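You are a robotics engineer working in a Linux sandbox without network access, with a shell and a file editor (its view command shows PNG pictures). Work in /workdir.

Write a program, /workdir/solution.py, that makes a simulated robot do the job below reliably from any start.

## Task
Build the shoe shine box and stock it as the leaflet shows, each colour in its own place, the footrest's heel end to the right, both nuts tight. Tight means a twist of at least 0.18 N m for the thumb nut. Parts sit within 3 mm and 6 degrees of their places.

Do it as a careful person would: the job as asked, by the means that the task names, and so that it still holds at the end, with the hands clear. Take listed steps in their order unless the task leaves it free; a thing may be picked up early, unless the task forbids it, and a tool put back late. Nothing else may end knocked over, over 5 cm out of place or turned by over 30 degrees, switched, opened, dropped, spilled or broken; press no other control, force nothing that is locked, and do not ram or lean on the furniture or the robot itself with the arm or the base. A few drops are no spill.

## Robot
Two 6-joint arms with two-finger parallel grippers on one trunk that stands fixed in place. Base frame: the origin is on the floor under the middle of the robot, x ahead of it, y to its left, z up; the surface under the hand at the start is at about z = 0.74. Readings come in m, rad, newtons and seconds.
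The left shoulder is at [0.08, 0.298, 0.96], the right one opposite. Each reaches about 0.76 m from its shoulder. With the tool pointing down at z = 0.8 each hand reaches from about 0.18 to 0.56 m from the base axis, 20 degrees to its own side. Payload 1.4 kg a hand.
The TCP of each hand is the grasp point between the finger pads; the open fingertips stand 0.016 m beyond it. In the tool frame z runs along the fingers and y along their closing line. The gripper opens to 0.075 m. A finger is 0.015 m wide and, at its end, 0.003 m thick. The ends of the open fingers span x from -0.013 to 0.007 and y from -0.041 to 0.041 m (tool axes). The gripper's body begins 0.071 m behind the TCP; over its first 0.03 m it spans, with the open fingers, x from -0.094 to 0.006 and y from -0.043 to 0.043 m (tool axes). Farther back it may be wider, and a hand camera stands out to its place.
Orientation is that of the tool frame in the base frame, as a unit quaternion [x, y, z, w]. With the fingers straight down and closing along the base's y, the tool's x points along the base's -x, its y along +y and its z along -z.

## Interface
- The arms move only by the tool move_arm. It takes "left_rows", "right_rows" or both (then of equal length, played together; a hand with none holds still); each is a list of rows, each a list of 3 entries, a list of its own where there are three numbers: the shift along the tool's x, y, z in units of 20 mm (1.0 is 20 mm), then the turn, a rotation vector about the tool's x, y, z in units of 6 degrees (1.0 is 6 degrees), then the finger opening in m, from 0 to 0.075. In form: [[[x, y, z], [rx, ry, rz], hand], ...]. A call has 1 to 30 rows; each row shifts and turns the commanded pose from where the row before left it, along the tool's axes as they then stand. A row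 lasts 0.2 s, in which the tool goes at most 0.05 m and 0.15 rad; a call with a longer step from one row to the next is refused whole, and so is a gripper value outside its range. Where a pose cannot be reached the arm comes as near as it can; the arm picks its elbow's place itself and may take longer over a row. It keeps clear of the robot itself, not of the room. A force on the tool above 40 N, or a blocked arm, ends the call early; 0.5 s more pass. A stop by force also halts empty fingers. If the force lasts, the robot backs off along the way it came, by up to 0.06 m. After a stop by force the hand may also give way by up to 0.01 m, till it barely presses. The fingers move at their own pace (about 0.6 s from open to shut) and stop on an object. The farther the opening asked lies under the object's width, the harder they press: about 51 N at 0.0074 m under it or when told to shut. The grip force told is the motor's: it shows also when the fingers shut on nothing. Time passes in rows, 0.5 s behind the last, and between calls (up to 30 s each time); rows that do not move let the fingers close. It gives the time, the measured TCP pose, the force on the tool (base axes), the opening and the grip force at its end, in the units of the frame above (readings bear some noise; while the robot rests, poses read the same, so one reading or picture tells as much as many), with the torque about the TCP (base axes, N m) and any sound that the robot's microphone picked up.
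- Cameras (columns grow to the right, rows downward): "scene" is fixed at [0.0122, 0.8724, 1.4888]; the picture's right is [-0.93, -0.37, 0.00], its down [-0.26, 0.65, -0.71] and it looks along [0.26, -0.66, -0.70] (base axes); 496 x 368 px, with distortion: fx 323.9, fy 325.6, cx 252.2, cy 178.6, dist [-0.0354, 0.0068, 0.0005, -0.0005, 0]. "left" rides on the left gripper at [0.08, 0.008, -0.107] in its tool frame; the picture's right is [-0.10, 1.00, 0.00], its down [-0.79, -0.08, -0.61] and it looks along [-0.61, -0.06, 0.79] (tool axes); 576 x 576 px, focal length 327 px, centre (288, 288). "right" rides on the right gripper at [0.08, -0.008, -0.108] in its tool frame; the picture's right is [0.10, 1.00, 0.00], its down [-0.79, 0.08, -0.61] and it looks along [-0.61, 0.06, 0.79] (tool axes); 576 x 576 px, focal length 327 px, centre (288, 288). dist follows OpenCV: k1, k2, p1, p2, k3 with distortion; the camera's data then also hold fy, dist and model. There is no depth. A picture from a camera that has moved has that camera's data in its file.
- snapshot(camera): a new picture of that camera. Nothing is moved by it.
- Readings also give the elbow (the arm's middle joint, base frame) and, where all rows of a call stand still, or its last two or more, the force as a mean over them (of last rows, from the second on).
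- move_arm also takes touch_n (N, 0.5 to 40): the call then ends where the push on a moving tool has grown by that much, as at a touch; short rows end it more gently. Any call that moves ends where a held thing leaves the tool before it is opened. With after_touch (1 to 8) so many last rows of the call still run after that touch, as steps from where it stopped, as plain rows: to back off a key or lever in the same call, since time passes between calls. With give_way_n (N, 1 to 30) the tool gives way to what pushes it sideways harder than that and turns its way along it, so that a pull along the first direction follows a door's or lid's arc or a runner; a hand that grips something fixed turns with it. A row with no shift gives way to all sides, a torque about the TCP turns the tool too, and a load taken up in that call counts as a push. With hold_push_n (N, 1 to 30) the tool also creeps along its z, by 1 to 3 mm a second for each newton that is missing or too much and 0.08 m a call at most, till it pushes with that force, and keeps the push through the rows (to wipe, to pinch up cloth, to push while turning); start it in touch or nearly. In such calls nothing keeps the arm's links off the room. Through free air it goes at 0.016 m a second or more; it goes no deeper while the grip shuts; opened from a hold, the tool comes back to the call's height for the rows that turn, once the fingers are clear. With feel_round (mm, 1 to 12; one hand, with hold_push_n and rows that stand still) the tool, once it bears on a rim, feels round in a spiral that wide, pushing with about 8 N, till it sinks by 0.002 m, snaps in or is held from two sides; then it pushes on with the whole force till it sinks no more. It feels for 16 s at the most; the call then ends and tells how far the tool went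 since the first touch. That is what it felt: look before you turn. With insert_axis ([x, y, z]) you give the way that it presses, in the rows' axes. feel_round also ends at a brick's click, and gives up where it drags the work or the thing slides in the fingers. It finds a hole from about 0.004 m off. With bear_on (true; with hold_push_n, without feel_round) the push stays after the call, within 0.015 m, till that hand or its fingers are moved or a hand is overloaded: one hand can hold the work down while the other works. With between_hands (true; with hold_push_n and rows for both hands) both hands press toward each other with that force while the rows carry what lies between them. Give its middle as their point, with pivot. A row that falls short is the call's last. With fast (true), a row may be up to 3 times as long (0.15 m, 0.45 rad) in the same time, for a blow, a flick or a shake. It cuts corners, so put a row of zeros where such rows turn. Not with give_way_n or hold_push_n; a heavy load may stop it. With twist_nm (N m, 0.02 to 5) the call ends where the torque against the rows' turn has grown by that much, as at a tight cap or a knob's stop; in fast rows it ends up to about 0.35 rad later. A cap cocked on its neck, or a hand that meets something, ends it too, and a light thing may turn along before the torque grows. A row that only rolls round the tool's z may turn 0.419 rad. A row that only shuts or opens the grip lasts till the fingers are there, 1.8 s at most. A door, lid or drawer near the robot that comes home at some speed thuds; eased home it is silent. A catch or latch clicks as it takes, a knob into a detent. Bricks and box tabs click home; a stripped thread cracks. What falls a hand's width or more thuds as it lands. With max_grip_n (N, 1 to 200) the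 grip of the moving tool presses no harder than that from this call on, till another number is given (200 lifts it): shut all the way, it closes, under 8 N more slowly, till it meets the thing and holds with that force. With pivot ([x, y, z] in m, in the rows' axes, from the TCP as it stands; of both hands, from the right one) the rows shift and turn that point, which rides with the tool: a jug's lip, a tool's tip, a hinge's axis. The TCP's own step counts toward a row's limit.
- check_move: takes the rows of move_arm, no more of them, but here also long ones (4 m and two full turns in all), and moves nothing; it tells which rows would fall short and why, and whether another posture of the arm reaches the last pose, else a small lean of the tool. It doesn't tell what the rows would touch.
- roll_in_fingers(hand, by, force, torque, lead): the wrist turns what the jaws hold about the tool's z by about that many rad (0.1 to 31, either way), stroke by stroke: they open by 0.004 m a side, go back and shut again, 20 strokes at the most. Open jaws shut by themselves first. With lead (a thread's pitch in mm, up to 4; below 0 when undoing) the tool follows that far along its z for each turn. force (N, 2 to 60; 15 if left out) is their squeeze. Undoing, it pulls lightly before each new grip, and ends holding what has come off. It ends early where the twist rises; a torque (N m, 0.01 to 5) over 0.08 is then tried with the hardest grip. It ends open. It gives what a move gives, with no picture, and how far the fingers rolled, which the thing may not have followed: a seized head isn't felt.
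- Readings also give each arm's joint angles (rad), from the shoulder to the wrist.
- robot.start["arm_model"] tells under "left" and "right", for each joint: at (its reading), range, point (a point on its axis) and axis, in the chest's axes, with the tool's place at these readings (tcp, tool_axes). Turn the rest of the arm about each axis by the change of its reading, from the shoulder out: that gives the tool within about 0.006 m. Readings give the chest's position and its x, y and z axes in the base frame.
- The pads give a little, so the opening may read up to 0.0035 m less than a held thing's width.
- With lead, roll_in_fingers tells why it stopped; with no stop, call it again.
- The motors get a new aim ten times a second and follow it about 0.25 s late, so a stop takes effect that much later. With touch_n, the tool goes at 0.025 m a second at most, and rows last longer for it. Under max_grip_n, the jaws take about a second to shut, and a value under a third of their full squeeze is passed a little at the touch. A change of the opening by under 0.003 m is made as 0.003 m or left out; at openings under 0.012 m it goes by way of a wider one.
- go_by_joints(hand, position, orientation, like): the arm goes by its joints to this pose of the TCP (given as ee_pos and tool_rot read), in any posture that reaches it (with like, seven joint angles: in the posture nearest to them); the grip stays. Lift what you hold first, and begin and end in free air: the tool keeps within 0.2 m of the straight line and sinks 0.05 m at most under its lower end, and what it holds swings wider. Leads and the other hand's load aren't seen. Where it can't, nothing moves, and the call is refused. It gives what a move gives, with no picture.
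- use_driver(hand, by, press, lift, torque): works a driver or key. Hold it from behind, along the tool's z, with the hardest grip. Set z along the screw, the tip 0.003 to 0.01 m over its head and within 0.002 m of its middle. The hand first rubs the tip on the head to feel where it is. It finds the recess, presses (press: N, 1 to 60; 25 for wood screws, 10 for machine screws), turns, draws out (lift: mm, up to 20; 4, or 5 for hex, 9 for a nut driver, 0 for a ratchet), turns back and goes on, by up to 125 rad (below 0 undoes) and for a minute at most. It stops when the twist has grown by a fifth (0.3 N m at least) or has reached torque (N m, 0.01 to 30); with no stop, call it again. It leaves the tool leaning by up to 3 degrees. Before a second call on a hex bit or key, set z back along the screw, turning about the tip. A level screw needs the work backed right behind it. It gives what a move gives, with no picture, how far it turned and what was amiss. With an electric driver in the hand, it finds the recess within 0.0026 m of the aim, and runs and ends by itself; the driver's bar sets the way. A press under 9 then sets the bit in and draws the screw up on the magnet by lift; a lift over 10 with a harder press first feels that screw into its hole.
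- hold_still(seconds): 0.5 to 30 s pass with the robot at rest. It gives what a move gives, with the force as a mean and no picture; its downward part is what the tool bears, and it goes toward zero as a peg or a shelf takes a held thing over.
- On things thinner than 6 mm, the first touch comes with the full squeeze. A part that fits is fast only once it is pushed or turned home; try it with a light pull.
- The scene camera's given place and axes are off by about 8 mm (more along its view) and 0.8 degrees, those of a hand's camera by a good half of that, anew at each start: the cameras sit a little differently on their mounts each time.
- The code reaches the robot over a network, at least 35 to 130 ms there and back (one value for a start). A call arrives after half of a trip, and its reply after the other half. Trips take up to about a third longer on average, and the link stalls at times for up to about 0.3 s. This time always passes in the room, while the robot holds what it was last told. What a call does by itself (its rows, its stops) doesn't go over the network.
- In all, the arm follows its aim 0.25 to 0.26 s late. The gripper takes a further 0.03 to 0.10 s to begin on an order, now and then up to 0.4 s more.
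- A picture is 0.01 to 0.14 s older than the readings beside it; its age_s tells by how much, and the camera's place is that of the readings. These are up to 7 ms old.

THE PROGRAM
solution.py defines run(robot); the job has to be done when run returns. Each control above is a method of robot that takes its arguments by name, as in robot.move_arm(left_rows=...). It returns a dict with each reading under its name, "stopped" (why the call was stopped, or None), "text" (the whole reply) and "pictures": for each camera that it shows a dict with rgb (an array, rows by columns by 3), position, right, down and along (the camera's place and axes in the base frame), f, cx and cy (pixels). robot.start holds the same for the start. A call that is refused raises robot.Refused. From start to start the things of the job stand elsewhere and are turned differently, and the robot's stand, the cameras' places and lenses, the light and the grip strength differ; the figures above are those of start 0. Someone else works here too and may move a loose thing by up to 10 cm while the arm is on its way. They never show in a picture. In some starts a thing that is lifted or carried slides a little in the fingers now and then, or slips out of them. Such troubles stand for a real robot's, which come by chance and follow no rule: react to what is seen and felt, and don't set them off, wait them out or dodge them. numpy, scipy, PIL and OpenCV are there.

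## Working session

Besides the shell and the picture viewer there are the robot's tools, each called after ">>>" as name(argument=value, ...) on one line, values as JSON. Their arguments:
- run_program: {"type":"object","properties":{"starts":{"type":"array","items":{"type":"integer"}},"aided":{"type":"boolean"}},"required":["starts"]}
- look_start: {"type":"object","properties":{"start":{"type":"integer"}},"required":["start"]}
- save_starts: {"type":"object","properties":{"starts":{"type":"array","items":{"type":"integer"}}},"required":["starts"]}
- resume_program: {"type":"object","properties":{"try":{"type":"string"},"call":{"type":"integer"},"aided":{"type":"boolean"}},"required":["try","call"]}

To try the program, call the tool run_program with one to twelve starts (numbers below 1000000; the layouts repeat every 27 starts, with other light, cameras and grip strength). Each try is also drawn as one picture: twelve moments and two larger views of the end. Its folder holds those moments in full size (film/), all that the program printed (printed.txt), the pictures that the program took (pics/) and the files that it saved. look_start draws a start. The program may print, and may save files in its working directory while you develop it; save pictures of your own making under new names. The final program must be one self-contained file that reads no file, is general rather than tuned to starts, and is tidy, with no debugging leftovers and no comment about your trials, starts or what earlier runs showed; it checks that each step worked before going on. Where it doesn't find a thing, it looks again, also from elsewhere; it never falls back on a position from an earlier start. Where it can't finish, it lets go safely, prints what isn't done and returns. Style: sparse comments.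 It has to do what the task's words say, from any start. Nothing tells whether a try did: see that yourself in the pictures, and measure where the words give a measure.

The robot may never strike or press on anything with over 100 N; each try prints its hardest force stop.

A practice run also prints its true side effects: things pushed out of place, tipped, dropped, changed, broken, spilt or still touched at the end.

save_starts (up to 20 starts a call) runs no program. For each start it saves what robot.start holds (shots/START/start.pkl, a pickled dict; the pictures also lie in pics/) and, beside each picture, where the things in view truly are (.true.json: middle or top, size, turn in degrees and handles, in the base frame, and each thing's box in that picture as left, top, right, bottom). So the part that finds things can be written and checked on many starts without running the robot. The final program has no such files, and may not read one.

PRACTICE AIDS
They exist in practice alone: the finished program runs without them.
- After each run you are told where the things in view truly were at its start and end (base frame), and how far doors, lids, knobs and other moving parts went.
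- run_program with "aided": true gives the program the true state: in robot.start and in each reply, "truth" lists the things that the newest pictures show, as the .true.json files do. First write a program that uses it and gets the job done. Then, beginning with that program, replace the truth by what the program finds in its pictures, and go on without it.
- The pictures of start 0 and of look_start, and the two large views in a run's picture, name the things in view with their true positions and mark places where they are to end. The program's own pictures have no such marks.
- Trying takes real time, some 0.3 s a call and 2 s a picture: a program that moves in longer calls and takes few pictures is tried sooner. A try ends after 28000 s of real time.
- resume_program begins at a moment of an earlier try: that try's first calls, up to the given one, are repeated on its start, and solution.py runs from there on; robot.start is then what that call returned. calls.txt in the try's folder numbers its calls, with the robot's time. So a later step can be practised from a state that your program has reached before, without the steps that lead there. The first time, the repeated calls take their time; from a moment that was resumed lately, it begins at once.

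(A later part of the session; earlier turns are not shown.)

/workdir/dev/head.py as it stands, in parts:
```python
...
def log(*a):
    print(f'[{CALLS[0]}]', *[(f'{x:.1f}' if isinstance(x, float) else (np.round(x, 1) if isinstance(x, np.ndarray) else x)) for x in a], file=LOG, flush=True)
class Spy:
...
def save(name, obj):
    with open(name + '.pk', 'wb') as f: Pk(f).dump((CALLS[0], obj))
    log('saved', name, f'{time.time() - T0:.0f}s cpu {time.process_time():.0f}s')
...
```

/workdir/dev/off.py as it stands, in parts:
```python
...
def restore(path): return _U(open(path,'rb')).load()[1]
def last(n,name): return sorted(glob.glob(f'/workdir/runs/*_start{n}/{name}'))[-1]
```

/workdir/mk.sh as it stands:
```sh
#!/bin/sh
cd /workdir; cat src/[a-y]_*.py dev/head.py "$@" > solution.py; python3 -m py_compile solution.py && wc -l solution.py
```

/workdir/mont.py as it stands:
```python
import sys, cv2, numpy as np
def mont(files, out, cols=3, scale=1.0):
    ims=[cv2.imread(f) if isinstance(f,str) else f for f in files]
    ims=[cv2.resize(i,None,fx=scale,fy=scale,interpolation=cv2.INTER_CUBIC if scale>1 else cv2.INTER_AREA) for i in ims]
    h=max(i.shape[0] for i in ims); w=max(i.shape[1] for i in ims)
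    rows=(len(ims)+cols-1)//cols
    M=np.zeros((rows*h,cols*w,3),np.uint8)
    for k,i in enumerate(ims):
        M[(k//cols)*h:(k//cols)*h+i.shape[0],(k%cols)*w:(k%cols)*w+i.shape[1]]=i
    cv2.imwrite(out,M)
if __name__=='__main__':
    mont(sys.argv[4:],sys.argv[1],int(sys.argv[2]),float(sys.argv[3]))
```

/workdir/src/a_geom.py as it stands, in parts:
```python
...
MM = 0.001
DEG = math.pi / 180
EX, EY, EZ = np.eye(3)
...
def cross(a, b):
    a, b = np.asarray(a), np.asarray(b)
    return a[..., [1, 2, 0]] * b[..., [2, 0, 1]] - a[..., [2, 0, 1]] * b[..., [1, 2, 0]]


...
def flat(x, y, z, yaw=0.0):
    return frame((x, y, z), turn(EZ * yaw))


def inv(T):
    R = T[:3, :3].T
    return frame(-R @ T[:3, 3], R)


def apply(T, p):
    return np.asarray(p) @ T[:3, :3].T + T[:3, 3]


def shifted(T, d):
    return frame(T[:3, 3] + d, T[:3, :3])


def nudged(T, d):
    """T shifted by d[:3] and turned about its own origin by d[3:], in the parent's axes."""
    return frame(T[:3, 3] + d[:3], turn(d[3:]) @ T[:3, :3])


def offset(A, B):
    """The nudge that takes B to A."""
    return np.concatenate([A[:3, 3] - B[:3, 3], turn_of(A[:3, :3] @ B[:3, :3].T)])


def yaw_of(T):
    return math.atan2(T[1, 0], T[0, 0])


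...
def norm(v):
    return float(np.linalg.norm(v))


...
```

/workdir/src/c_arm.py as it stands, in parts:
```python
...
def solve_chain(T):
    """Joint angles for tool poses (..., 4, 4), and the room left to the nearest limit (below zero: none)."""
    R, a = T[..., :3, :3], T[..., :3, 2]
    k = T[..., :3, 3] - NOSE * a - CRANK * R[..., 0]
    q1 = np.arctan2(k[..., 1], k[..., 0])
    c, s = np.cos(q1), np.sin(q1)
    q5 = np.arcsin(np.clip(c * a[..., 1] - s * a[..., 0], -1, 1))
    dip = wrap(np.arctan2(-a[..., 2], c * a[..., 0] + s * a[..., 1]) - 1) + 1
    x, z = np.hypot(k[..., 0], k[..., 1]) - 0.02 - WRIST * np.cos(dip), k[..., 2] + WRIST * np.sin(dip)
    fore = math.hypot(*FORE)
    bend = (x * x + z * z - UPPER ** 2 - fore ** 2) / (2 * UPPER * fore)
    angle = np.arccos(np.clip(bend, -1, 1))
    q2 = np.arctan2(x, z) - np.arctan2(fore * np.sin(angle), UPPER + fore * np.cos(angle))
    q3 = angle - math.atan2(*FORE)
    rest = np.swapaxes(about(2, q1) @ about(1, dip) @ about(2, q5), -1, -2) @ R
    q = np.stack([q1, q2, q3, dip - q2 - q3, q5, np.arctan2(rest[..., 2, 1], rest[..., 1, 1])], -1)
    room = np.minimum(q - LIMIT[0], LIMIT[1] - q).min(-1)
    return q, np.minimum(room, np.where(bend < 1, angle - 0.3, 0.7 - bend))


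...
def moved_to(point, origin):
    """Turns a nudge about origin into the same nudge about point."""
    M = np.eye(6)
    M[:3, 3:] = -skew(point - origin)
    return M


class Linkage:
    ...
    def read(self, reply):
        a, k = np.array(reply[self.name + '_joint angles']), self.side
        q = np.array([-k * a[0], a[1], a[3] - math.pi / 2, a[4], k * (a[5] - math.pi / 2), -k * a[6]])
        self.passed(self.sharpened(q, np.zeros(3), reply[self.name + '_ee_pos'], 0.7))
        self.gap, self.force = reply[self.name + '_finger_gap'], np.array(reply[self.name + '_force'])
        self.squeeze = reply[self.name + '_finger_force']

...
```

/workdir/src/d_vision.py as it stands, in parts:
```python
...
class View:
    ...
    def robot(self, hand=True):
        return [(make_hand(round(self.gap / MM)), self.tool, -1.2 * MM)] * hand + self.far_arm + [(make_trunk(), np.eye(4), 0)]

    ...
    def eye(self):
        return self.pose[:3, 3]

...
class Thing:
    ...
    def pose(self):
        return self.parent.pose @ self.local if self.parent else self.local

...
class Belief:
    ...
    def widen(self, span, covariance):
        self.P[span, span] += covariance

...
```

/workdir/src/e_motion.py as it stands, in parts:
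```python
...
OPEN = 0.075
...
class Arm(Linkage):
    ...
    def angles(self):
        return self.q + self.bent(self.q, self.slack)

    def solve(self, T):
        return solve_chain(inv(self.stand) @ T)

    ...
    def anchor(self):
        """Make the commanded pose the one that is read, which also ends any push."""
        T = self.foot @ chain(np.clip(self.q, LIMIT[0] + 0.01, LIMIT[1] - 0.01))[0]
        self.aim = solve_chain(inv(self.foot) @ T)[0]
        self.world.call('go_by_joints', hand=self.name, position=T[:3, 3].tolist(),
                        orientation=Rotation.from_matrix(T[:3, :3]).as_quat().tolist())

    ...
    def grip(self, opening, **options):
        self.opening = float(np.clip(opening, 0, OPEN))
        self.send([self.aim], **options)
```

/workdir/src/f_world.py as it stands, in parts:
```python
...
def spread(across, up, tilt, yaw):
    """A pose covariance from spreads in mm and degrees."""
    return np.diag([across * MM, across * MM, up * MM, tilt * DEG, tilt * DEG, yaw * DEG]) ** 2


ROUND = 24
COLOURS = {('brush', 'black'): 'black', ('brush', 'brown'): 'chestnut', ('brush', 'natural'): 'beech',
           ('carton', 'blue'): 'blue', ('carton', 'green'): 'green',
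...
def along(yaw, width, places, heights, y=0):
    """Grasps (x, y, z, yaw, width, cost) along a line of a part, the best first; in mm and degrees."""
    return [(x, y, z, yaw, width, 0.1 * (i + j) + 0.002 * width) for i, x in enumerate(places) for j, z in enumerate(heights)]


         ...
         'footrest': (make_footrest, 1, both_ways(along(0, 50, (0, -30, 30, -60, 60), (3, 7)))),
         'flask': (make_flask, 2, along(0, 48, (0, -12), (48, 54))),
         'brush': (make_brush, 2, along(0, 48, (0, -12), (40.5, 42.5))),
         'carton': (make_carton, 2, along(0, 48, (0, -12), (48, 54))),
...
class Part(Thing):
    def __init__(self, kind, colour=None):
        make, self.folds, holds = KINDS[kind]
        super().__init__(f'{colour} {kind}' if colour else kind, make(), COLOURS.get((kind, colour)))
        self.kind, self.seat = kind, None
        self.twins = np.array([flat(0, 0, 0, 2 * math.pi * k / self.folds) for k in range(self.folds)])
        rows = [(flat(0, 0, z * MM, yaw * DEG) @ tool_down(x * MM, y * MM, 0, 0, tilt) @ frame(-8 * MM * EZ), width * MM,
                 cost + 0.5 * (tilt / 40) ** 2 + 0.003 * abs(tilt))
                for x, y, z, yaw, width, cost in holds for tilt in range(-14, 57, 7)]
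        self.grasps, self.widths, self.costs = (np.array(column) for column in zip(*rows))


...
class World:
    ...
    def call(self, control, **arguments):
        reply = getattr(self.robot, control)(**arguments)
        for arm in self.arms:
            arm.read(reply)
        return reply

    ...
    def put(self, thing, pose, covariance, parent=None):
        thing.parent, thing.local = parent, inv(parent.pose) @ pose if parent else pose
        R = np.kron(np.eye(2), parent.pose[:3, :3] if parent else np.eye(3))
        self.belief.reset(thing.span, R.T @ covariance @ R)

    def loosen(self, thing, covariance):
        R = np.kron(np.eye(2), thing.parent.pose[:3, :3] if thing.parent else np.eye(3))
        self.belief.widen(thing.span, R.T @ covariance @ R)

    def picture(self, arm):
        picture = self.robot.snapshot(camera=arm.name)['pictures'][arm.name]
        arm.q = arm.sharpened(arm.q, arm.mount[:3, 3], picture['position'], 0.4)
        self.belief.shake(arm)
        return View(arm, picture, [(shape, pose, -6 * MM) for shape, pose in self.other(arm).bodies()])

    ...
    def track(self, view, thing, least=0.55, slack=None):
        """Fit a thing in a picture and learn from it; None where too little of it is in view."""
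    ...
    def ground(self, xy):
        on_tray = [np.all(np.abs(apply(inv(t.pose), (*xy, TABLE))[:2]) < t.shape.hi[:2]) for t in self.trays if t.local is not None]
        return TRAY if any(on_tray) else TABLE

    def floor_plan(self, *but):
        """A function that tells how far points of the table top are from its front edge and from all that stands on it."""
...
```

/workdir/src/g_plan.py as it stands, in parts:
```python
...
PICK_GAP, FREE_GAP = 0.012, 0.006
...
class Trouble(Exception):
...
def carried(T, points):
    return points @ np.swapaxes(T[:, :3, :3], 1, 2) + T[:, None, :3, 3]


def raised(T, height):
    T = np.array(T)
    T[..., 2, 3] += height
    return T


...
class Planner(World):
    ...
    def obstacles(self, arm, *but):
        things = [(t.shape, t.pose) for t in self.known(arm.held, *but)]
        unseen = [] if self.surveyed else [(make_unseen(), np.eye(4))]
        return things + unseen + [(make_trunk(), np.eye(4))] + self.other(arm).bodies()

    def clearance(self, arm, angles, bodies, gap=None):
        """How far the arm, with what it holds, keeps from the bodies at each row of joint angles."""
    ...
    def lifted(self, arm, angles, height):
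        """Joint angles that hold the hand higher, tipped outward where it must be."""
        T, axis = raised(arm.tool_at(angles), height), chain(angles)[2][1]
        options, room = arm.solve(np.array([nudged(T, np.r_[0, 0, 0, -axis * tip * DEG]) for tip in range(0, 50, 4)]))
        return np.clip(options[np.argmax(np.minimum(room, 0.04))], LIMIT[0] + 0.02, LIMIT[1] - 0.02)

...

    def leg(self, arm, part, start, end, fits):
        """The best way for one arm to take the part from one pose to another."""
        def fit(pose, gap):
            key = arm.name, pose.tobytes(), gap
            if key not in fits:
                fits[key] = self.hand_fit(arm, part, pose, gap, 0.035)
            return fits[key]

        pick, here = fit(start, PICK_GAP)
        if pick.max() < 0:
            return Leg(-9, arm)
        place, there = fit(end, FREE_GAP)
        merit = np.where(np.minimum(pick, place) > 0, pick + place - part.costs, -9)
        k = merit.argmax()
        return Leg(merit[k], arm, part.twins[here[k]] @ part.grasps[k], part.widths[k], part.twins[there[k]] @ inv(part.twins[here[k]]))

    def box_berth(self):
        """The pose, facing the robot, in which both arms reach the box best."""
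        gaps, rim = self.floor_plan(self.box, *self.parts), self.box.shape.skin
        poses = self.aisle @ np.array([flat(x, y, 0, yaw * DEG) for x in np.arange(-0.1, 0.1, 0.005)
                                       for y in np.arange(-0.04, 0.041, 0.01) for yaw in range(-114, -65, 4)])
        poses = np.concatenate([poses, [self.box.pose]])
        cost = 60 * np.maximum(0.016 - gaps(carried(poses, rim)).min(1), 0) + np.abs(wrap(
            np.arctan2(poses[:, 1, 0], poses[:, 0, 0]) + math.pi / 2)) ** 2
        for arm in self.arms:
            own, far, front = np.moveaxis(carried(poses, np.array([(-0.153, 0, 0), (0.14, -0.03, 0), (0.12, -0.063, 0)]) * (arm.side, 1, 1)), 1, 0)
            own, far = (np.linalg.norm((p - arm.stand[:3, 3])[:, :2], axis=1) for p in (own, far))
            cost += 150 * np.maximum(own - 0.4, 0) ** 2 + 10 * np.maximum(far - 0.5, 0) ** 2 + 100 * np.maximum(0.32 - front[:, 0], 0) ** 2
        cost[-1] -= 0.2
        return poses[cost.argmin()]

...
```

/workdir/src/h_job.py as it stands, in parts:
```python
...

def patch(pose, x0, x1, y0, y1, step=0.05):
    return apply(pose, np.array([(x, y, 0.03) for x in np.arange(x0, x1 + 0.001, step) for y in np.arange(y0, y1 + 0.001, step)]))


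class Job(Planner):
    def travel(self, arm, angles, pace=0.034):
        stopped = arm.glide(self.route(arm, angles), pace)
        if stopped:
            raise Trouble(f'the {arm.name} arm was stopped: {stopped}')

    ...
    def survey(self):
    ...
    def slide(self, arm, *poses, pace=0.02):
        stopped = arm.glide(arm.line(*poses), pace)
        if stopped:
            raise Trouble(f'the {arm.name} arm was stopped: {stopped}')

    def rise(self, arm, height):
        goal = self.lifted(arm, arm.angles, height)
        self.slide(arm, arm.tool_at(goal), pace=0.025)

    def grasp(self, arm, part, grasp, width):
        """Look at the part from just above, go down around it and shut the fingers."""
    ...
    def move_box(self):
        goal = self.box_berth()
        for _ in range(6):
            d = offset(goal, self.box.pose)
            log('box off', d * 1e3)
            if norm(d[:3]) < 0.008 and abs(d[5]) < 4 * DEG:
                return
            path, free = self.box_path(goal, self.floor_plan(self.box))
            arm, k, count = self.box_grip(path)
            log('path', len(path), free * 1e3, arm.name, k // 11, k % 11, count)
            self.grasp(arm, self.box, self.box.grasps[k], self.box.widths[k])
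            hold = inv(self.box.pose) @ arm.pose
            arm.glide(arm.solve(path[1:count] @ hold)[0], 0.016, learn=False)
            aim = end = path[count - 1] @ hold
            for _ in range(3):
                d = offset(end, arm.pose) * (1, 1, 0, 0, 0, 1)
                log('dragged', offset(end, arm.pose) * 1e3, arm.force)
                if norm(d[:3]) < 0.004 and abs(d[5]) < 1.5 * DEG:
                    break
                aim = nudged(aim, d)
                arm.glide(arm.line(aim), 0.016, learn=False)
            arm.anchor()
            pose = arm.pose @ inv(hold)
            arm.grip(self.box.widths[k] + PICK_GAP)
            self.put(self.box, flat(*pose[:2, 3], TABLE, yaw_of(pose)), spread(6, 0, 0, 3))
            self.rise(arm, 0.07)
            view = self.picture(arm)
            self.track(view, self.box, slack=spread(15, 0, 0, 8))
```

View /workdir/runs/012_start14/film.png

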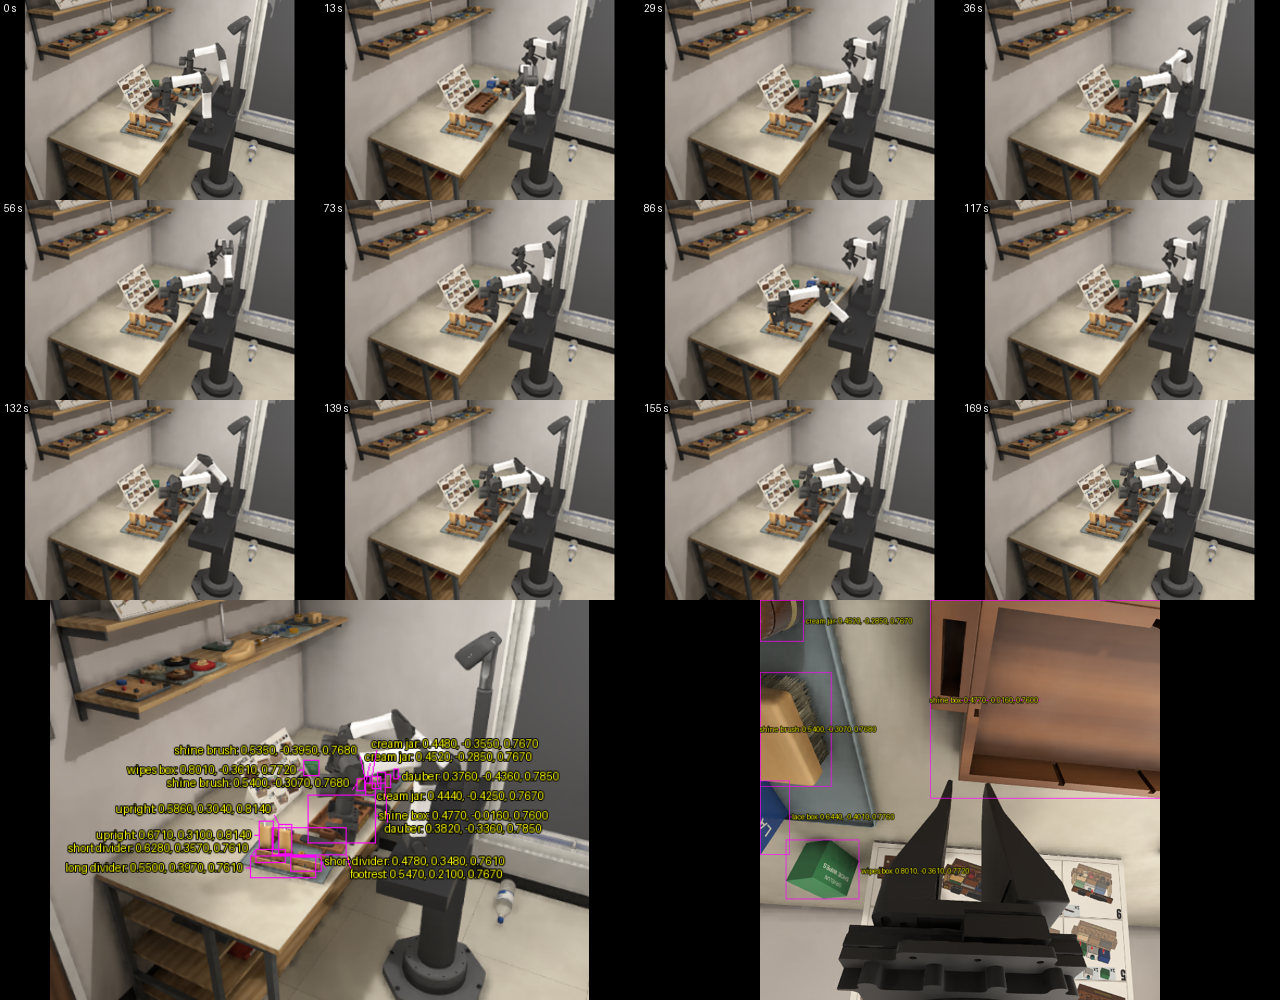

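```bash
cd /workdir; export OMP_NUM_THREADS=1 OPENBLAS_NUM_THREADS=1; python3 - <<'E'
s=open('src/h_job.py').read()
s=s.replace("if norm(d[:3]) < 0.008 and abs(d[5]) < 4 * DEG:","if norm(d[:3]) < 0.012 and abs(d[5]) < 4 * DEG:")
s+='''
    def pick(self, part, leg):
        arm = leg.arm
        self.grasp(arm, part, leg.grasp, leg.width)
        if not -0.006 < arm.gap - leg.width < 0.004:
            raise Trouble(f'the {part.name} was missed')
        tool = arm.pose
        held = tool @ nudged(inv(leg.grasp), np.zeros(6))
        slip = offset(inv(tool) @ part.pose @ leg.grasp, np.eye(4)) * (1, 0, 1, 0, 1, 0)
        axes = np.kron(np.eye(2), tool[:3, :3])
        self.put(part, tool @ nudged(np.eye(4), slip) @ inv(leg.grasp), np.zeros((6, 6)), arm)
        self.loosen_in_hand(part, 1)
        arm.held = part
        self.rise(arm, 0.04)
        view = self.picture(arm)
        self.track(view, part)
        log('in hand', offset(part.local @ leg.grasp, np.eye(4)) * 1e3)

    def loosen_in_hand(self, part, scale):
        M = moved_to(part.local[:3, 3], 8 * MM * EZ)
        self.belief.widen(part.span, M @ np.diag([1.2 * MM, 0.3 * MM, 1.2 * MM, 0.4 * DEG, 1.5 * DEG, 0.5 * DEG]) ** 2 @ M.T * scale ** 2)

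    def observe(self, arm):
        view = self.picture(arm)
        return self.track(view, self.box), self.track(view, arm.held)

    def error(self, part, seat):
        """Where the part is, as a nudge from its seat in the box's axes."""
        return offset(inv(self.box.pose) @ part.pose, seat)
'''
s=s.replace("""        held = tool @ nudged(inv(leg.grasp), np.zeros(6))
""","").replace("""        axes = np.kron(np.eye(2), tool[:3, :3])
""","")
open('src/h_job.py','w').write(s)
E
cat > dev/x4.py <<'E'
def run(robot):
    job = restore('/workdir/runs/012_start26/box.pk', Spy(robot))
    part = [p for p in job.parts if p.kind == 'long divider'][0]
    seat = flat(0, .03, .009)
    leg = max((job.leg(a, part, part.pose, job.box.pose @ seat, {}) for a in job.arms), key=lambda l: l.merit); arm = leg.arm
    log('leg', leg.merit, arm.name, leg.grasp[:3, 3] * 1e3, leg.grasp[:3, 2] * 10)
    seat = seat @ leg.twin
    job.pick(part, leg)
    tool = lambda d: job.box.pose @ nudged(seat, np.array(d) * MM) @ inv(part.local)
    job.travel(arm, arm.solve(tool((0, 0, 50, 0, 0, 0)))[0]); job.observe(arm); log('hover', job.error(part, seat) * 1e3)
    save('hover', (job, part, arm, seat))
    for trial in range(3):
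        job.slide(arm, tool((0, 0, 35, 0, 0, 0))); job.observe(arm); log('low', job.error(part, seat) * 1e3)
        arm.anchor(); down = (arm.pose[:3, :3].T @ -EZ).tolist(); t0 = job.robot.last['clock']
        r = job.call('move_arm', **{arm.name + '_rows': [[[0, 0, 0], [0, 0, 0], arm.opening]] * 5}, hold_push_n=8, feel_round=4, insert_axis=down)
        log('felt', job.error(part, seat) * 1e3, arm.force, r['clock'] - t0); job.loosen(job.box, spread(.5, 0, 0, .2)); job.loosen_in_hand(part, .3); job.observe(arm); log('seen', job.error(part, seat) * 1e3)
        arm.anchor(); job.slide(arm, raised(arm.pose, .045 - job.error(part, seat)[2])); job.observe(arm)
E
./mk.sh dev/x4.py
```

```text
1793 solution.py
```

>>> resume_program(try="012_start26", call=63)

```text
start 26: the program ran to its end; ended at 263 s after 32 calls; force stops 0; side effects: sb long is still touched; picture: runs/013_start26/film.png
truly, at the start (base frame, m): shine box middle [0.47, -0.138, 0.76], turned 80.0 degrees; long divider middle [0.536, 0.306, 0.761], turned 175.0 degrees; short divider middle [0.458, 0.267, 0.761], turned -95.0 degrees; upright middle [0.559, 0.209, 0.814], turned -95.0 degrees; short divider middle [0.608, 0.255, 0.761], turned -95.0 degrees; upright middle [0.643, 0.202, 0.814], turned -95.0 degrees; footrest middle [0.523, 0.132, 0.767], turned -5.0 degrees; cream jar middle [0.384, -0.492, 0.767], turned -136.0 degrees; cream jar middle [0.398, -0.353, 0.767], turned -111.0 degrees; cream jar middle [0.376, -0.562, 0.767], turned -86.0 degrees; cream jar middle [0.391, -0.423, 0.767], turned -61.0 degrees; dauber middle [0.315, -0.5, 0.785], turned 84.0 degrees; dauber middle [0.326, -0.401, 0.785], turned 84.0 degrees; shine brush middle [0.476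, -0.467, 0.768], turned -6.0 degrees; shine brush middle [0.467, -0.554, 0.768], turned -6.0 degrees; shine brush middle [0.485, -0.379, 0.768], turned -6.0 degrees
truly, at the end (base frame, m): shine box middle [0.425, -0.09, 0.76], turned -94.0 degrees; long divider middle [0.457, -0.102, 0.815], turned 85.0 degrees; short divider middle [0.458, 0.267, 0.761], turned -95.0 degrees; upright middle [0.559, 0.209, 0.814], turned -95.0 degrees; short divider middle [0.608, 0.255, 0.761], turned -95.0 degrees; upright middle [0.643, 0.202, 0.814], turned -95.0 degrees; footrest middle [0.523, 0.132, 0.767], turned -5.0 degrees; cream jar middle [0.384, -0.492, 0.767], turned -136.0 degrees; cream jar middle [0.398, -0.353, 0.767], turned -111.0 degrees; cream jar middle [0.376, -0.562, 0.767], turned -86.0 degrees; cream jar middle [0.391, -0.423, 0.767], turned -61.0 degrees; dauber middle [0.315, -0.5, 0.785], turned 84.0 degrees; dauber middle [0.326, -0.401, 0.785], turned 84.0 degrees; shine brush middle [0.476, -0.467, 0.768], turned -6.0 degrees; shine brush middle [0.467, -0.554, 0.768], turned -6.0 degrees; shine brush middle [0.485, -0.379, 0.768], turned -6.0 degrees
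```

```bash
cd /workdir; d=$(ls -d runs/* | tail -1); cat $d/printed.txt | tail -8; cut -c1-400 $d/log.txt
```

```text
[63] leg 1.9 left [-71.9   0.   25.8] [ 2.4  0.  -9.7]
[65] track left parts tray q 0.95 n 22 s 7 [ 1.2  1.   0.7  1.4 -3.3  0. ]
[65] track left long divider q 0.75 n 249 s 0 [ 1.2  0.2 -0.4  4.8 -2.5  1.9]
[66] at grasp long divider [-0.3  0.1 -0.7  0.3  1.   1.9]
[67] gripped 4.4 55.0 [-0.4  0.  -0.7  0.5  1.3  1.5]
[69] track left long divider q 0.78 n 89 s 1 [  0.7  -0.2   1.   -4.6 -11.5   1.8]
[69] in hand [ -0.9  -0.1  -0.6   3.6 -13.1  -2.1]
[71] track left box q 0.90 n 445 s 12 [ 0.6  1.5  0.2  2.8 -1.8  4.9]
[71] track left long divider q 0.69 n 91 s 1 [0.  0.1 0.  0.6 1.  1.1]
[71] hover [  0.4  -2.2  46.6 -11.3   4.3   3. ]
[71] saved hover 155s cpu 2s
[73] track left box q 0.92 n 405 s 4 [-0.4  0.4  0.1  0.5  1.   1.3]
[73] track left long divider q 0.70 n 91 s 3 [ 0.1  0.   0.1  0.1 -0.1  1.5]
[73] low [-1.6 -0.9 31.2 -2.8  7.3  0.4]
[75]   said move_arm the left tool went since the first touch: [-0.0002, -0.0001, -0.0001]
[75] felt [  0.9   0.4  -3.8 -31.3  13.5   1.6] [-4.7  3.3 10.5] 20.4
[76] track left box q 0.86 n 304 s 37 [ 0.6  0.1 -2.4  4.2 -0.7  0.6]
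[76] track left long divider q 0.87 n 43 s 2 [-0.2  0.3 -0.3  3.6 -0.4 -2.9]
[76] seen [  0.6  -0.5  -1.7 -31.9  13.4  -1.1]
[79] track left box q 0.91 n 428 s 4 [-0.8  0.4 -0.3  1.4  0.9 -0.7]
[79] track left long divider q 0.73 n 89 s 8 [ 0.2  0.5  0.7 -7.  -1.   2.8]
[81] track left box q 0.91 n 403 s 5 [-0.3  0.9 -0.4  1.1  1.4  0.7]
[81] track left long divider q 0.79 n 89 s 2 [ 0.1 -0.   0.1 -1.3 -0.8  1.3]
[81] low [-0.8 -2.  30.  -6.7  7.5  1.2]
[83]   said move_arm the left tool went since the first touch: [0.0012, -0.0007, -0.0304] | stopped in row 5 (left hand): it sank and bears again, or is held from two sides; the commanded pose is now the measured one
[83] felt [ -0.5  -0.6  -2.6 -11.4  43.9   0. ] [-0.7  0.2  1. ] 7.4
[84] track left box q 0.88 n 299 s 3 [-0.4 -0.1  0.6 -1.1  0.3 -0.3]
[84] track left long divider q 0.72 n 54 s 3 [ -0.2  -0.3   1.1 -11.3   1.4  -1.4]
[84] seen [ -0.7  -0.5  -2.2 -13.2  34.5  -0.9]
[87] track left box q 0.91 n 429 s 7 [-0.7 -1.2 -0.3 -0.9  0.3 -1. ]
[87] track left long divider q 0.75 n 86 s 1 [ 0.1 -0.1  0.2 -1.9 -1.   0.7]
[89] track left box q 0.91 n 405 s 5 [ 0.2  1.1 -0.4  2.2 -0.1  0.9]
[89] track left long divider q 0.70 n 86 s 1 [ 0.   0.1 -0.   0.8 -0.3  0.3]
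[89] low [ 1.6 -2.7 32.7 -3.9  6.2 -4.4]
[91]   said move_arm the left tool went since the first touch: [0.0002, -0.0002, -0.0001]
[91] felt [ 10.8   3.5   7.9  31.9 -25.9 -10. ] [-2.3  2.2 10.5] 20.4
[92] track left box q 0.89 n 306 s 16 [-0.6  0.4 -1.8  2.6  2.1 -0.7]
[92] track left long divider q 0.63 n 84 s 12 [ -0.6  -0.3   1.  -13.9   4.1  -7.9]
[92] seen [ 11.3   3.2  10.4  30.9 -41.1 -17. ]
[95] track left box q 0.90 n 403 s 1 [-0.1  0.5 -0.4  1.1  0.1 -0.3]
[95] track left long divider q 0.67 n 84 s 2 [-0.  -0.1  0.6 -7.   2.6  0.2]
```

```bash
cd /workdir; d=$(ls -d runs/* | tail -1); ls $d/pics | grep png | tr '\n' ' '; cat > vp.py <<'E'
import sys,glob,cv2,numpy as np
from mont import mont
d=sorted(glob.glob('/workdir/runs/'+sys.argv[1]+'*'))[-1];fs=sorted(f for f in glob.glob(d+'/pics/*.png') if 'scene' not in f)
sel=[fs[int(i)] for i in sys.argv[4:]]
mont([np.ascontiguousarray(cv2.imread(f)[:400][::-1,::-1]) for f in sel],'/workdir/tmp/a.png',int(sys.argv[2]),float(sys.argv[3]));print([f.split('/')[-1] for f in sel])
E
python3 vp.py 013 3 1 -12 -11 -9 -8 -5 -2
```

```text
082_left.png 084_left.png 089_left.png 091_left.png 094_left.png 098_left.png 101_left.png 103_left.png 107_left.png 110_left.png 112_left.png 116_left.png 119_left.png ['084_left.png', '089_left.png', '094_left.png', '098_left.png', '107_left.png', '116_left.png']
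```

View /workdir/tmp/a.png

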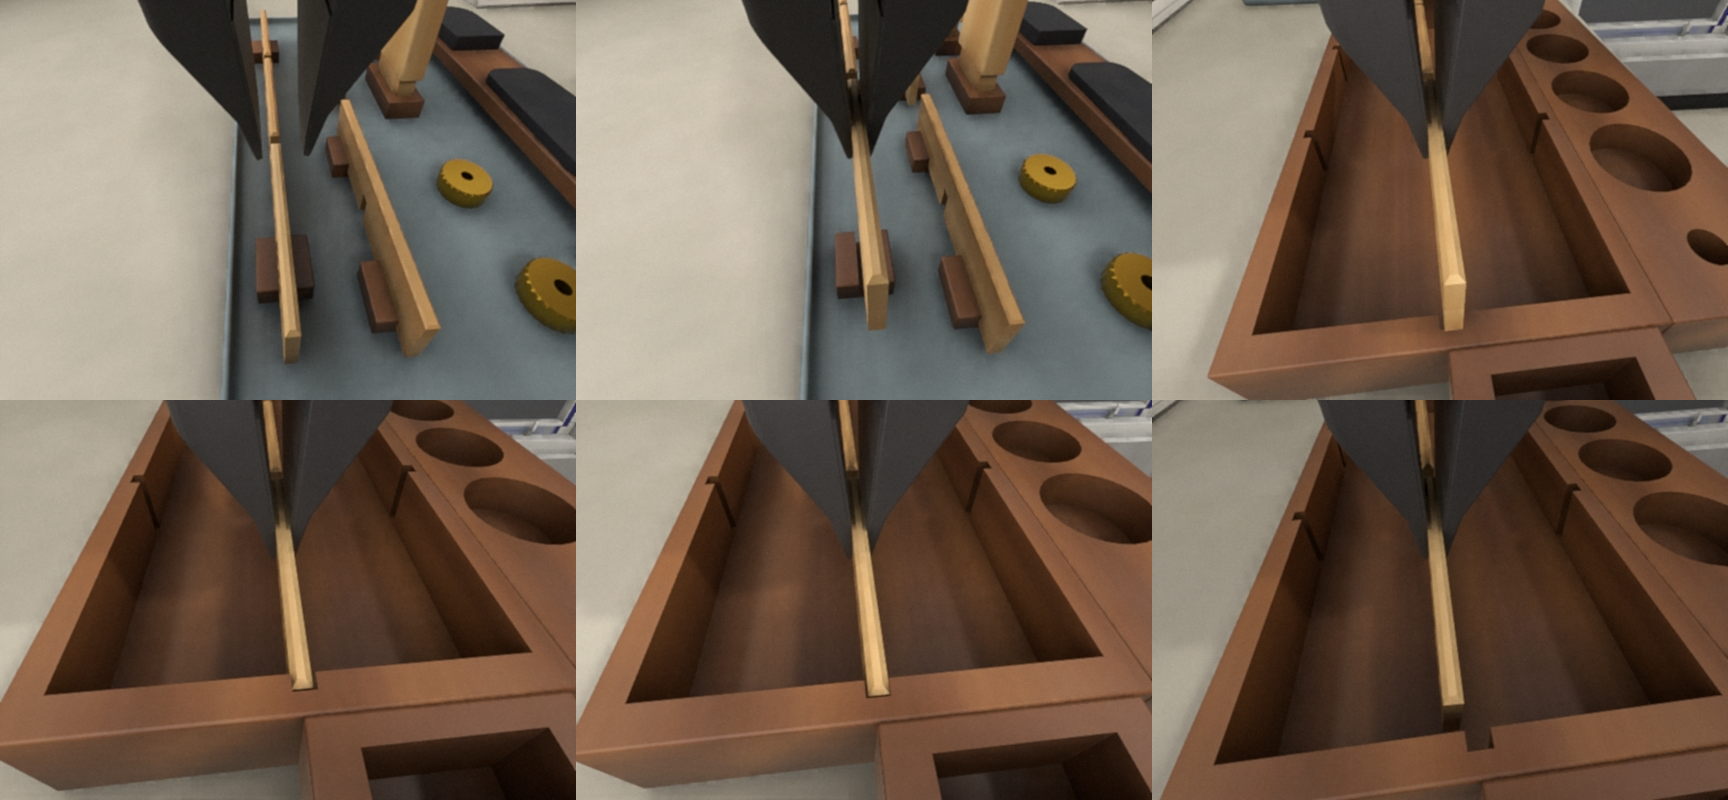

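```bash
cd /workdir; export OMP_NUM_THREADS=1 OPENBLAS_NUM_THREADS=1; python3 - <<'E'
s=open('src/c_arm.py').read()
s=s.replace("np.where(bend < 1, angle - 0.3, 0.7 - bend)","np.where(bend < 1, angle - 0.2, 0.8 - bend)")
open('src/c_arm.py','w').write(s)
s=open('src/f_world.py').read()
s=s.replace("for tilt in range(-14, 57, 7)]","for tilt in TILTS]").replace("ROUND = 24\n","ROUND, TILTS = 24, (-28, -14, -7, 0, 7, 14, 21, 28, 35, 42, 49, 56, 62, 67)\n")
s=s.replace("along(0, 48, (0, -12), (48, 54))","along(0, 48, (0, -12, -27), (48, 54))").replace("along(0, 48, (0, -12), (40.5, 42.5))","along(0, 48, (0, -12, -25), (40.5, 42.5))")
open('src/f_world.py','w').write(s)
s=open('src/g_plan.py').read()
s=s.replace("""        merit = np.where(np.minimum(pick, place) > 0, pick + place - part.costs, -9)
""","""        merit = np.where(np.minimum(pick, place) > 0, pick + place - costs, -9)
""").replace("def leg(self, arm, part, start, end, fits):","def leg(self, arm, part, start, end, costs, fits):")
s=s.replace("""    def box_berth(self):""","""    def free_spots(self, part):
        \"\"\"Poses in which the part can stand clear of everything else.\"\"\"
        gaps, skin = self.floor_plan(part), part.shape.skin
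        yaws = np.arange(0, 2 * math.pi / part.folds - 0.01, math.pi / 6)
        poses = np.array([flat(x, y, 0, yaw) for x in np.arange(0.24, 0.64, 0.02) for y in np.arange(-0.5, 0.51, 0.02) for yaw in yaws])
        poses = poses[gaps(carried(poses, skin[:60])).min(1) > 0.014]
        poses[:, 2, 3] = [self.ground(xy) for xy in poses[:, :2, 3]]
        return poses

    def plan(self, part, end, costs, stops):
        \"\"\"The next leg of the part's way to the end, and where it is put down if that leg does not get there.\"\"\"
        fits = {}

        def best_leg(a, b, costs):
            return max((self.leg(arm, part, a, b, costs, fits) for arm in self.arms), key=lambda leg: leg.merit)

        def reached(arm, poses):
            return (arm.solve(poses[:, None, None] @ part.twins[::part.folds // 6 or 1, None] @ part.grasps)[1] > 0.1).any(1)

        direct = best_leg(part.pose, end, costs)
        best = direct.merit + 0.5, direct, None
        if direct.merit > 1.1:
            return best[1:]
        spots = self.free_spots(part)
        first = second = np.full(len(spots), 9.0)
        for arm in self.arms:
            there = reached(arm, spots)
            first = np.minimum(first, np.where(there & (fits[arm.name, part.pose.tobytes(), PICK_GAP][0] > 0), part.costs, 9).min(1))
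            second = np.minimum(second, np.where(there & reached(arm, end[None]), costs, 9).min(1))
        crowd = np.maximum(0.06 - self.floor_plan(part)(spots[:, :3, 3]), 0)
        order = np.argsort(0.5 * first + second + 6 * crowd + np.random.default_rng(0).uniform(0, 0.25, len(spots)))
        for k, spot in enumerate(list(stops) + list(spots[order[:24]])):
            leg = best_leg(part.pose, spot, part.costs)
            if leg.merit > -9:
                merit = min(leg.merit + 1.5, best_leg(spot, end, costs).merit) + 0.15 * (leg.merit - 1.5) + 0.6 * (k < len(stops))
                best = max(best, (merit, leg, spot), key=lambda option: option[0])
        if best[1].merit <= -9:
            raise Trouble(f'the {part.name} cannot be reached')
        return best[1:]

    def box_berth(self):""")
open('src/g_plan.py','w').write(s)

s=open('src/h_job.py').read()
s=s.replace("k // 11, k % 11","k // 14, k % 14")
s=s.replace('''def patch(pose''','''# The leaflet's steps as (part, x, y, z, yaw, height of the rim that it passes), in the box's frame; in mm and degrees.
STEPS = ([('long divider', 0, 30, 9, 0, 40)] + [('short divider', x, 30, 9, 90, 40) for x in (44.5, -44.5)]
         + [(f'{colour} brush', x, -0.25, 9, 0, 40) for colour, x in (('black', -89.05), ('brown', 0), ('natural', 89.05))]
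         + [(name, x, 60.25, 9, 0, 40) for name, x in (('blue carton', -89.05), ('flask', 0), ('green carton', 89.05))]
         + [(f'{colour} jar', x, -63.1, 21, 0, 40) for colour, x in (('black', -75.1), ('brown', -25), ('oxblood', 25), ('neutral', 75.1))]
         + [('black dauber', -119.15, -63.1, 15, 0, 40), ('natural dauber', 119.15, -63.1, 15, 0, 40)]
         + [('upright', x, 0, 10.7, 0, 40) for x in (153.2, -153.2)] + [('footrest', 0, 0, 122, 0, 147.5)]
         + [('nut', x, 0, 134, 0, 147.5) for x in (-153.3, 153.3)])
LOOSE = ('brush', 'carton', 'flask')


def patch(pose''')
a=s.index("    def observe(")
s=s[:a]+'''    def observe(self, arm):
        view = self.picture(arm)
        for thing in [self.box] + self.trays:
            self.track(view, thing)
        self.track(view, arm.held)

    def error(self, part, goal, base):
        """Where the part is, as a nudge from its goal; both are in the frame of the base."""
        d = offset(inv(base.pose) @ part.pose, goal)
        if part.folds == ROUND:
            d[3:] = cross(EZ, (inv(base.pose) @ part.pose)[:3, 2])
        return d

    def tool_for(self, part, goal, base, height=0.0):
        return base.pose @ shifted(goal, height * EZ) @ inv(part.local)

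    def feel_in(self, arm):
        arm.anchor()
        rows = [[[0, 0, 0], [0, 0, 0], arm.opening]] * 3
        self.call('move_arm', **{arm.name + '_rows': rows}, hold_push_n=6, feel_round=3, insert_axis=(-arm.pose[2, :3]).tolist())
        arm.anchor()

    def put_in(self, part, goal, depth):
        """Lower the held part by depth into its seat in the box."""
        arm, box = part.parent, self.box
        error, tool = (lambda: self.error(part, goal, box)), (lambda height: self.tool_for(part, goal, box, height))
        self.travel(arm, self.lifted(arm, arm.solve(tool(depth + 0.005))[0], 0.02))
        for attempt in range(8):
            self.observe(arm)
            for _ in range(3):
                self.slide(arm, tool(depth + 0.006))
                self.observe(arm)
                log('low', error() * 1e3)
                if norm(error()[:2]) < 0.0015:
                    break
            self.slide(arm, tool(depth - 0.007), pace=0.005)
            log('tried', error() * 1e3, arm.force)
            if error()[2] > depth - 0.004 and part.kind not in LOOSE:
                self.feel_in(arm)
                log('felt', error() * 1e3, arm.force)
            if 0.002 < error()[2] < depth - 0.004:
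                self.slide(arm, tool(-0.004), pace=0.008)
                log('down', error() * 1e3, arm.force)
            self.loosen(box, spread(0.4, 0, 0, 0.15))
            self.loosen_in_hand(part, 0.4)
            self.observe(arm)
            log('seen', error() * 1e3)
            if error()[2] < 0.004 and norm(error()[:2]) < 0.0022:
                return
            arm.anchor()
            self.slide(arm, raised(arm.pose, depth + 0.01 - error()[2]), pace=0.012)
        raise Trouble(f'the {part.name} does not go in')

    def put_down(self, part, spot):
        arm = part.parent
        self.travel(arm, self.lifted(arm, arm.solve(raised(spot, 0.005) @ inv(part.local))[0], 0.025))
        self.observe(arm)
        self.slide(arm, raised(spot, 0.008) @ inv(part.local), raised(spot, -0.003) @ inv(part.local), pace=0.008)

    def release(self, part, base):
        arm = part.parent
        arm.anchor()
        self.put(part, part.pose, spread(1.5, 1.5, 1.5, 0 if part.folds == ROUND else 1.5), base)
        arm.held, bodies, width = None, self.obstacles(arm, part), arm.gap
        gaps = [g for g in (0.02, 0.014, 0.01) if self.clearance(arm, arm.angles[None], bodies, min(width + g, OPEN))[0] > 0.0012]
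        arm.grip(width + (gaps + [FREE_GAP])[0])
        self.rise(arm, max(0.035, apply(part.pose, part.shape.skin)[:, 2].max() - arm.pose[2, 3] + 0.03))
        view = self.picture(arm)
        self.track(view, self.box)
        return self.track(view, part, slack=spread(4, 3, 2, 0 if part.folds == ROUND else 3))

    def install(self, name, x, y, z, yaw, rim):
        seat = flat(x * MM, y * MM, z * MM, yaw * DEG)
        end = self.box.pose @ seat
        part = min((p for p in self.parts if p.name == name and p.seat is None), key=lambda p: norm(p.pose[:2, 3] - end[:2, 3]))
        for _ in range(4):
            stops = [self.box.pose @ flat(-x * MM, 0, z * MM)] * (name == 'upright' and x > 0 and part.parent is None)
            costs = part.costs + 20 * (name == 'nut') * (part.grasps[:, 2, 2] > -0.999)
            leg, spot = self.plan(part, self.box.pose @ seat, costs, stops)
            log('PLAN', name, leg.merit, leg.arm.name, leg.grasp[:3, 3] * 1e3, math.acos(-leg.grasp[2, 2]) / DEG, spot is not None and spot[:3, 3] * 1e3)
            self.pick(part, leg)
            if spot is not None and not any(spot is s for s in stops):
                self.put_down(part, spot @ leg.twin)
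                self.release(part, None)
                continue
            goal = (seat if spot is None else inv(self.box.pose) @ spot) @ leg.twin
            if name == 'nut':
                return part, goal
            self.put_in(part, goal, (rim - z) * MM)
            self.release(part, self.box)
            log('RESULT', name, self.error(part, goal, self.box) * 1e3)
            if spot is None:
                part.seat = seat
                return
'''
open('src/h_job.py','w').write(s)
E
cat > dev/x5.py <<'E'
def fresh(job):
    for p in job.parts + [job.box]:
        f = Part(p.kind); p.grasps, p.widths, p.costs, p.shape = f.grasps, f.widths, f.costs, f.shape
def run(robot):
    job = restore('/workdir/runs/012_start26/box.pk', Spy(robot)); fresh(job)
    try:
        for i, step in enumerate(STEPS[:18]):
            job.install(*step); save(f's{i + 1}', job)
    except Trouble as e: print(e)
E
./mk.sh dev/x5.py; cat > tmp/s.py <<'E'
exec(open('/workdir/dev/off.py').read())
VERBOSE=False
for n in map(int,sys.argv[1:]):
    job=restore(glob.glob(f'/workdir/runs/012_start{n}/box.pk')[0]);out=[]
    for p in job.parts:
        f = Part(p.kind); p.grasps, p.widths, p.costs, p.shape = f.grasps, f.widths, f.costs, f.shape
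    for name,x,y,z,yaw,rim in STEPS:
        seat=flat(x*MM,y*MM,z*MM,yaw*DEG);end=job.box.pose@seat;t0=time.time();s=name+':'
        part=min((p for p in job.parts if p.name==name and p.seat is None),key=lambda p:norm(p.pose[:2,3]-end[:2,3]))
        for _ in range(3):
            stops=[job.box.pose@flat(-x*MM,0,z*MM)]*(name=='upright' and x>0 and _==0)
            try: leg,spot=job.plan(part,end,part.costs+20*(name=='nut')*(part.grasps[:,2,2]>-.999),stops)
            except Trouble: s+=' FAIL';break
            s+=f' {leg.arm.name[0]} {leg.merit:.1f} {np.arccos(-leg.grasp[2,2])/DEG:.0f}'
            if spot is None: break
            part.local=spot;s+=f' ({spot[0,3]:.2f},{spot[1,3]:.2f})'
        part.local=end;part.seat=seat;out.append(s+(f' {time.time()-t0:.0f}s' if time.time()-t0>2 else ''))
    print(n,' | '.join(out))
E
python3 tmp/s.py 25 26 14
```

```text
1923 solution.py
25 long divider: l 1.7 21 | short divider: FAIL | short divider: l 1.7 28 | black brush: r 2.1 0 | brown brush: r 2.1 0 | natural brush: r 2.1 0 | blue carton: r 1.9 21 | flask: r 2.0 21 | green carton: FAIL | black jar: r 2.2 0 | brown jar: r 2.2 0 | oxblood jar: r 2.2 0 | neutral jar: r 2.2 0 | black dauber: r 2.2 0 | natural dauber: r 2.2 0 | upright: l 2.0 21 (0.44,0.03) r 2.1 14 | upright: l 1.5 42 | footrest: l 1.5 28 | nut: l 1.7 0 | nut: r 1.1 42 (0.48,-0.46) r 2.1 0 5s
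26 long divider: l 1.9 7 | short divider: l 1.6 28 | short divider: FAIL | black brush: r 2.1 7 | brown brush: r 2.1 7 | natural brush: r 2.1 0 | blue carton: r 1.8 21 | flask: r 1.8 28 | green carton: r 1.9 21 | black jar: r 2.2 0 | brown jar: r 2.2 0 | oxblood jar: r 2.2 0 | neutral jar: r 2.2 0 | black dauber: r 2.2 0 | natural dauber: r 2.2 0 | upright: l 2.1 14 (0.44,0.07) r 1.9 28 | upright: l 1.8 28 | footrest: l 1.8 21 | nut: l 2.0 0 | nut: r 0.9 49 (0.50,-0.48) r 2.0 0 3s
14 long divider: l 1.9 14 | short divider: l 1.7 21 | short divider: FAIL | black brush: r 1.7 28 | brown brush: r 2.0 14 | natural brush: r 2.1 7 | blue carton: r 1.2 49 | flask: r 1.7 35 | green carton: FAIL | black jar: r 2.1 0 | brown jar: r 2.2 0 | oxblood jar: r 2.2 0 | neutral jar: r 2.2 0 | black dauber: r 2.0 21 | natural dauber: r 2.2 0 | upright: l 1.7 35 (0.40,-0.20) r 2.2 7 | upright: l 1.6 35 | footrest: FAIL | nut: l 1.8 0 | nut: l 1.1 42 (0.40,-0.20) r 1.9 0
```

```bash
cd /workdir; export OMP_NUM_THREADS=1 OPENBLAS_NUM_THREADS=1; cat > tmp/s2.py <<'E'
exec(open('/workdir/dev/off.py').read())
job,views,_=restore('/workdir/runs/012_start14/survey.pk')
p=job.parts[0];print(p.pose[:3,3],yaw_of(p.pose)/DEG)
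im=cv2.imread(sorted(glob.glob('/workdir/runs/012_start14/pics/*right.png'))[-1])
E
python3 tmp/s2.py; grep -E "find footrest" runs/012_start14/log.txt; ls runs/012_start14/film
```

```text
[0.55 0.21 0.75] 1.4334751278661448
[38] find footrest 0.32 q 0.57 n 1628 tint 0.65 m 0.39 [550.3 208.  754.3] -178.5
[38] find footrest 0.32 q 0.75 n 1672 tint 0.73 m 0.55 [549.8 208.3 754.2] 1.4
[38] find footrest 0.30 q 0.20 n 1635 tint 0.24 m 0.06 [ 442.4 -416.1  753.5] 11.8
[38] find footrest 0.29 q 0.49 n 1642 tint 0.35 m 0.20 [491.3 206.5 754.4] -178.5
[38] find footrest 0.28 q 0.47 n 1634 tint 0.39 m 0.21 [501.  206.8 754.2] 1.4
[38] find footrest 0.28 q 0.42 n 1646 tint 0.45 m 0.21 [592.8 203.1 749.2] -178.6
[38] find footrest 0.28 q 0.48 n 1680 tint 0.52 m 0.27 [583.  209.  754.2] 1.5
00_0s.png
01_13s.png
02_29s.png
03_36s.png
04_56s.png
05_73s.png
06_86s.png
07_117s.png
08_132s.png
09_139s.png
10_155s.png
11_169s.png
```

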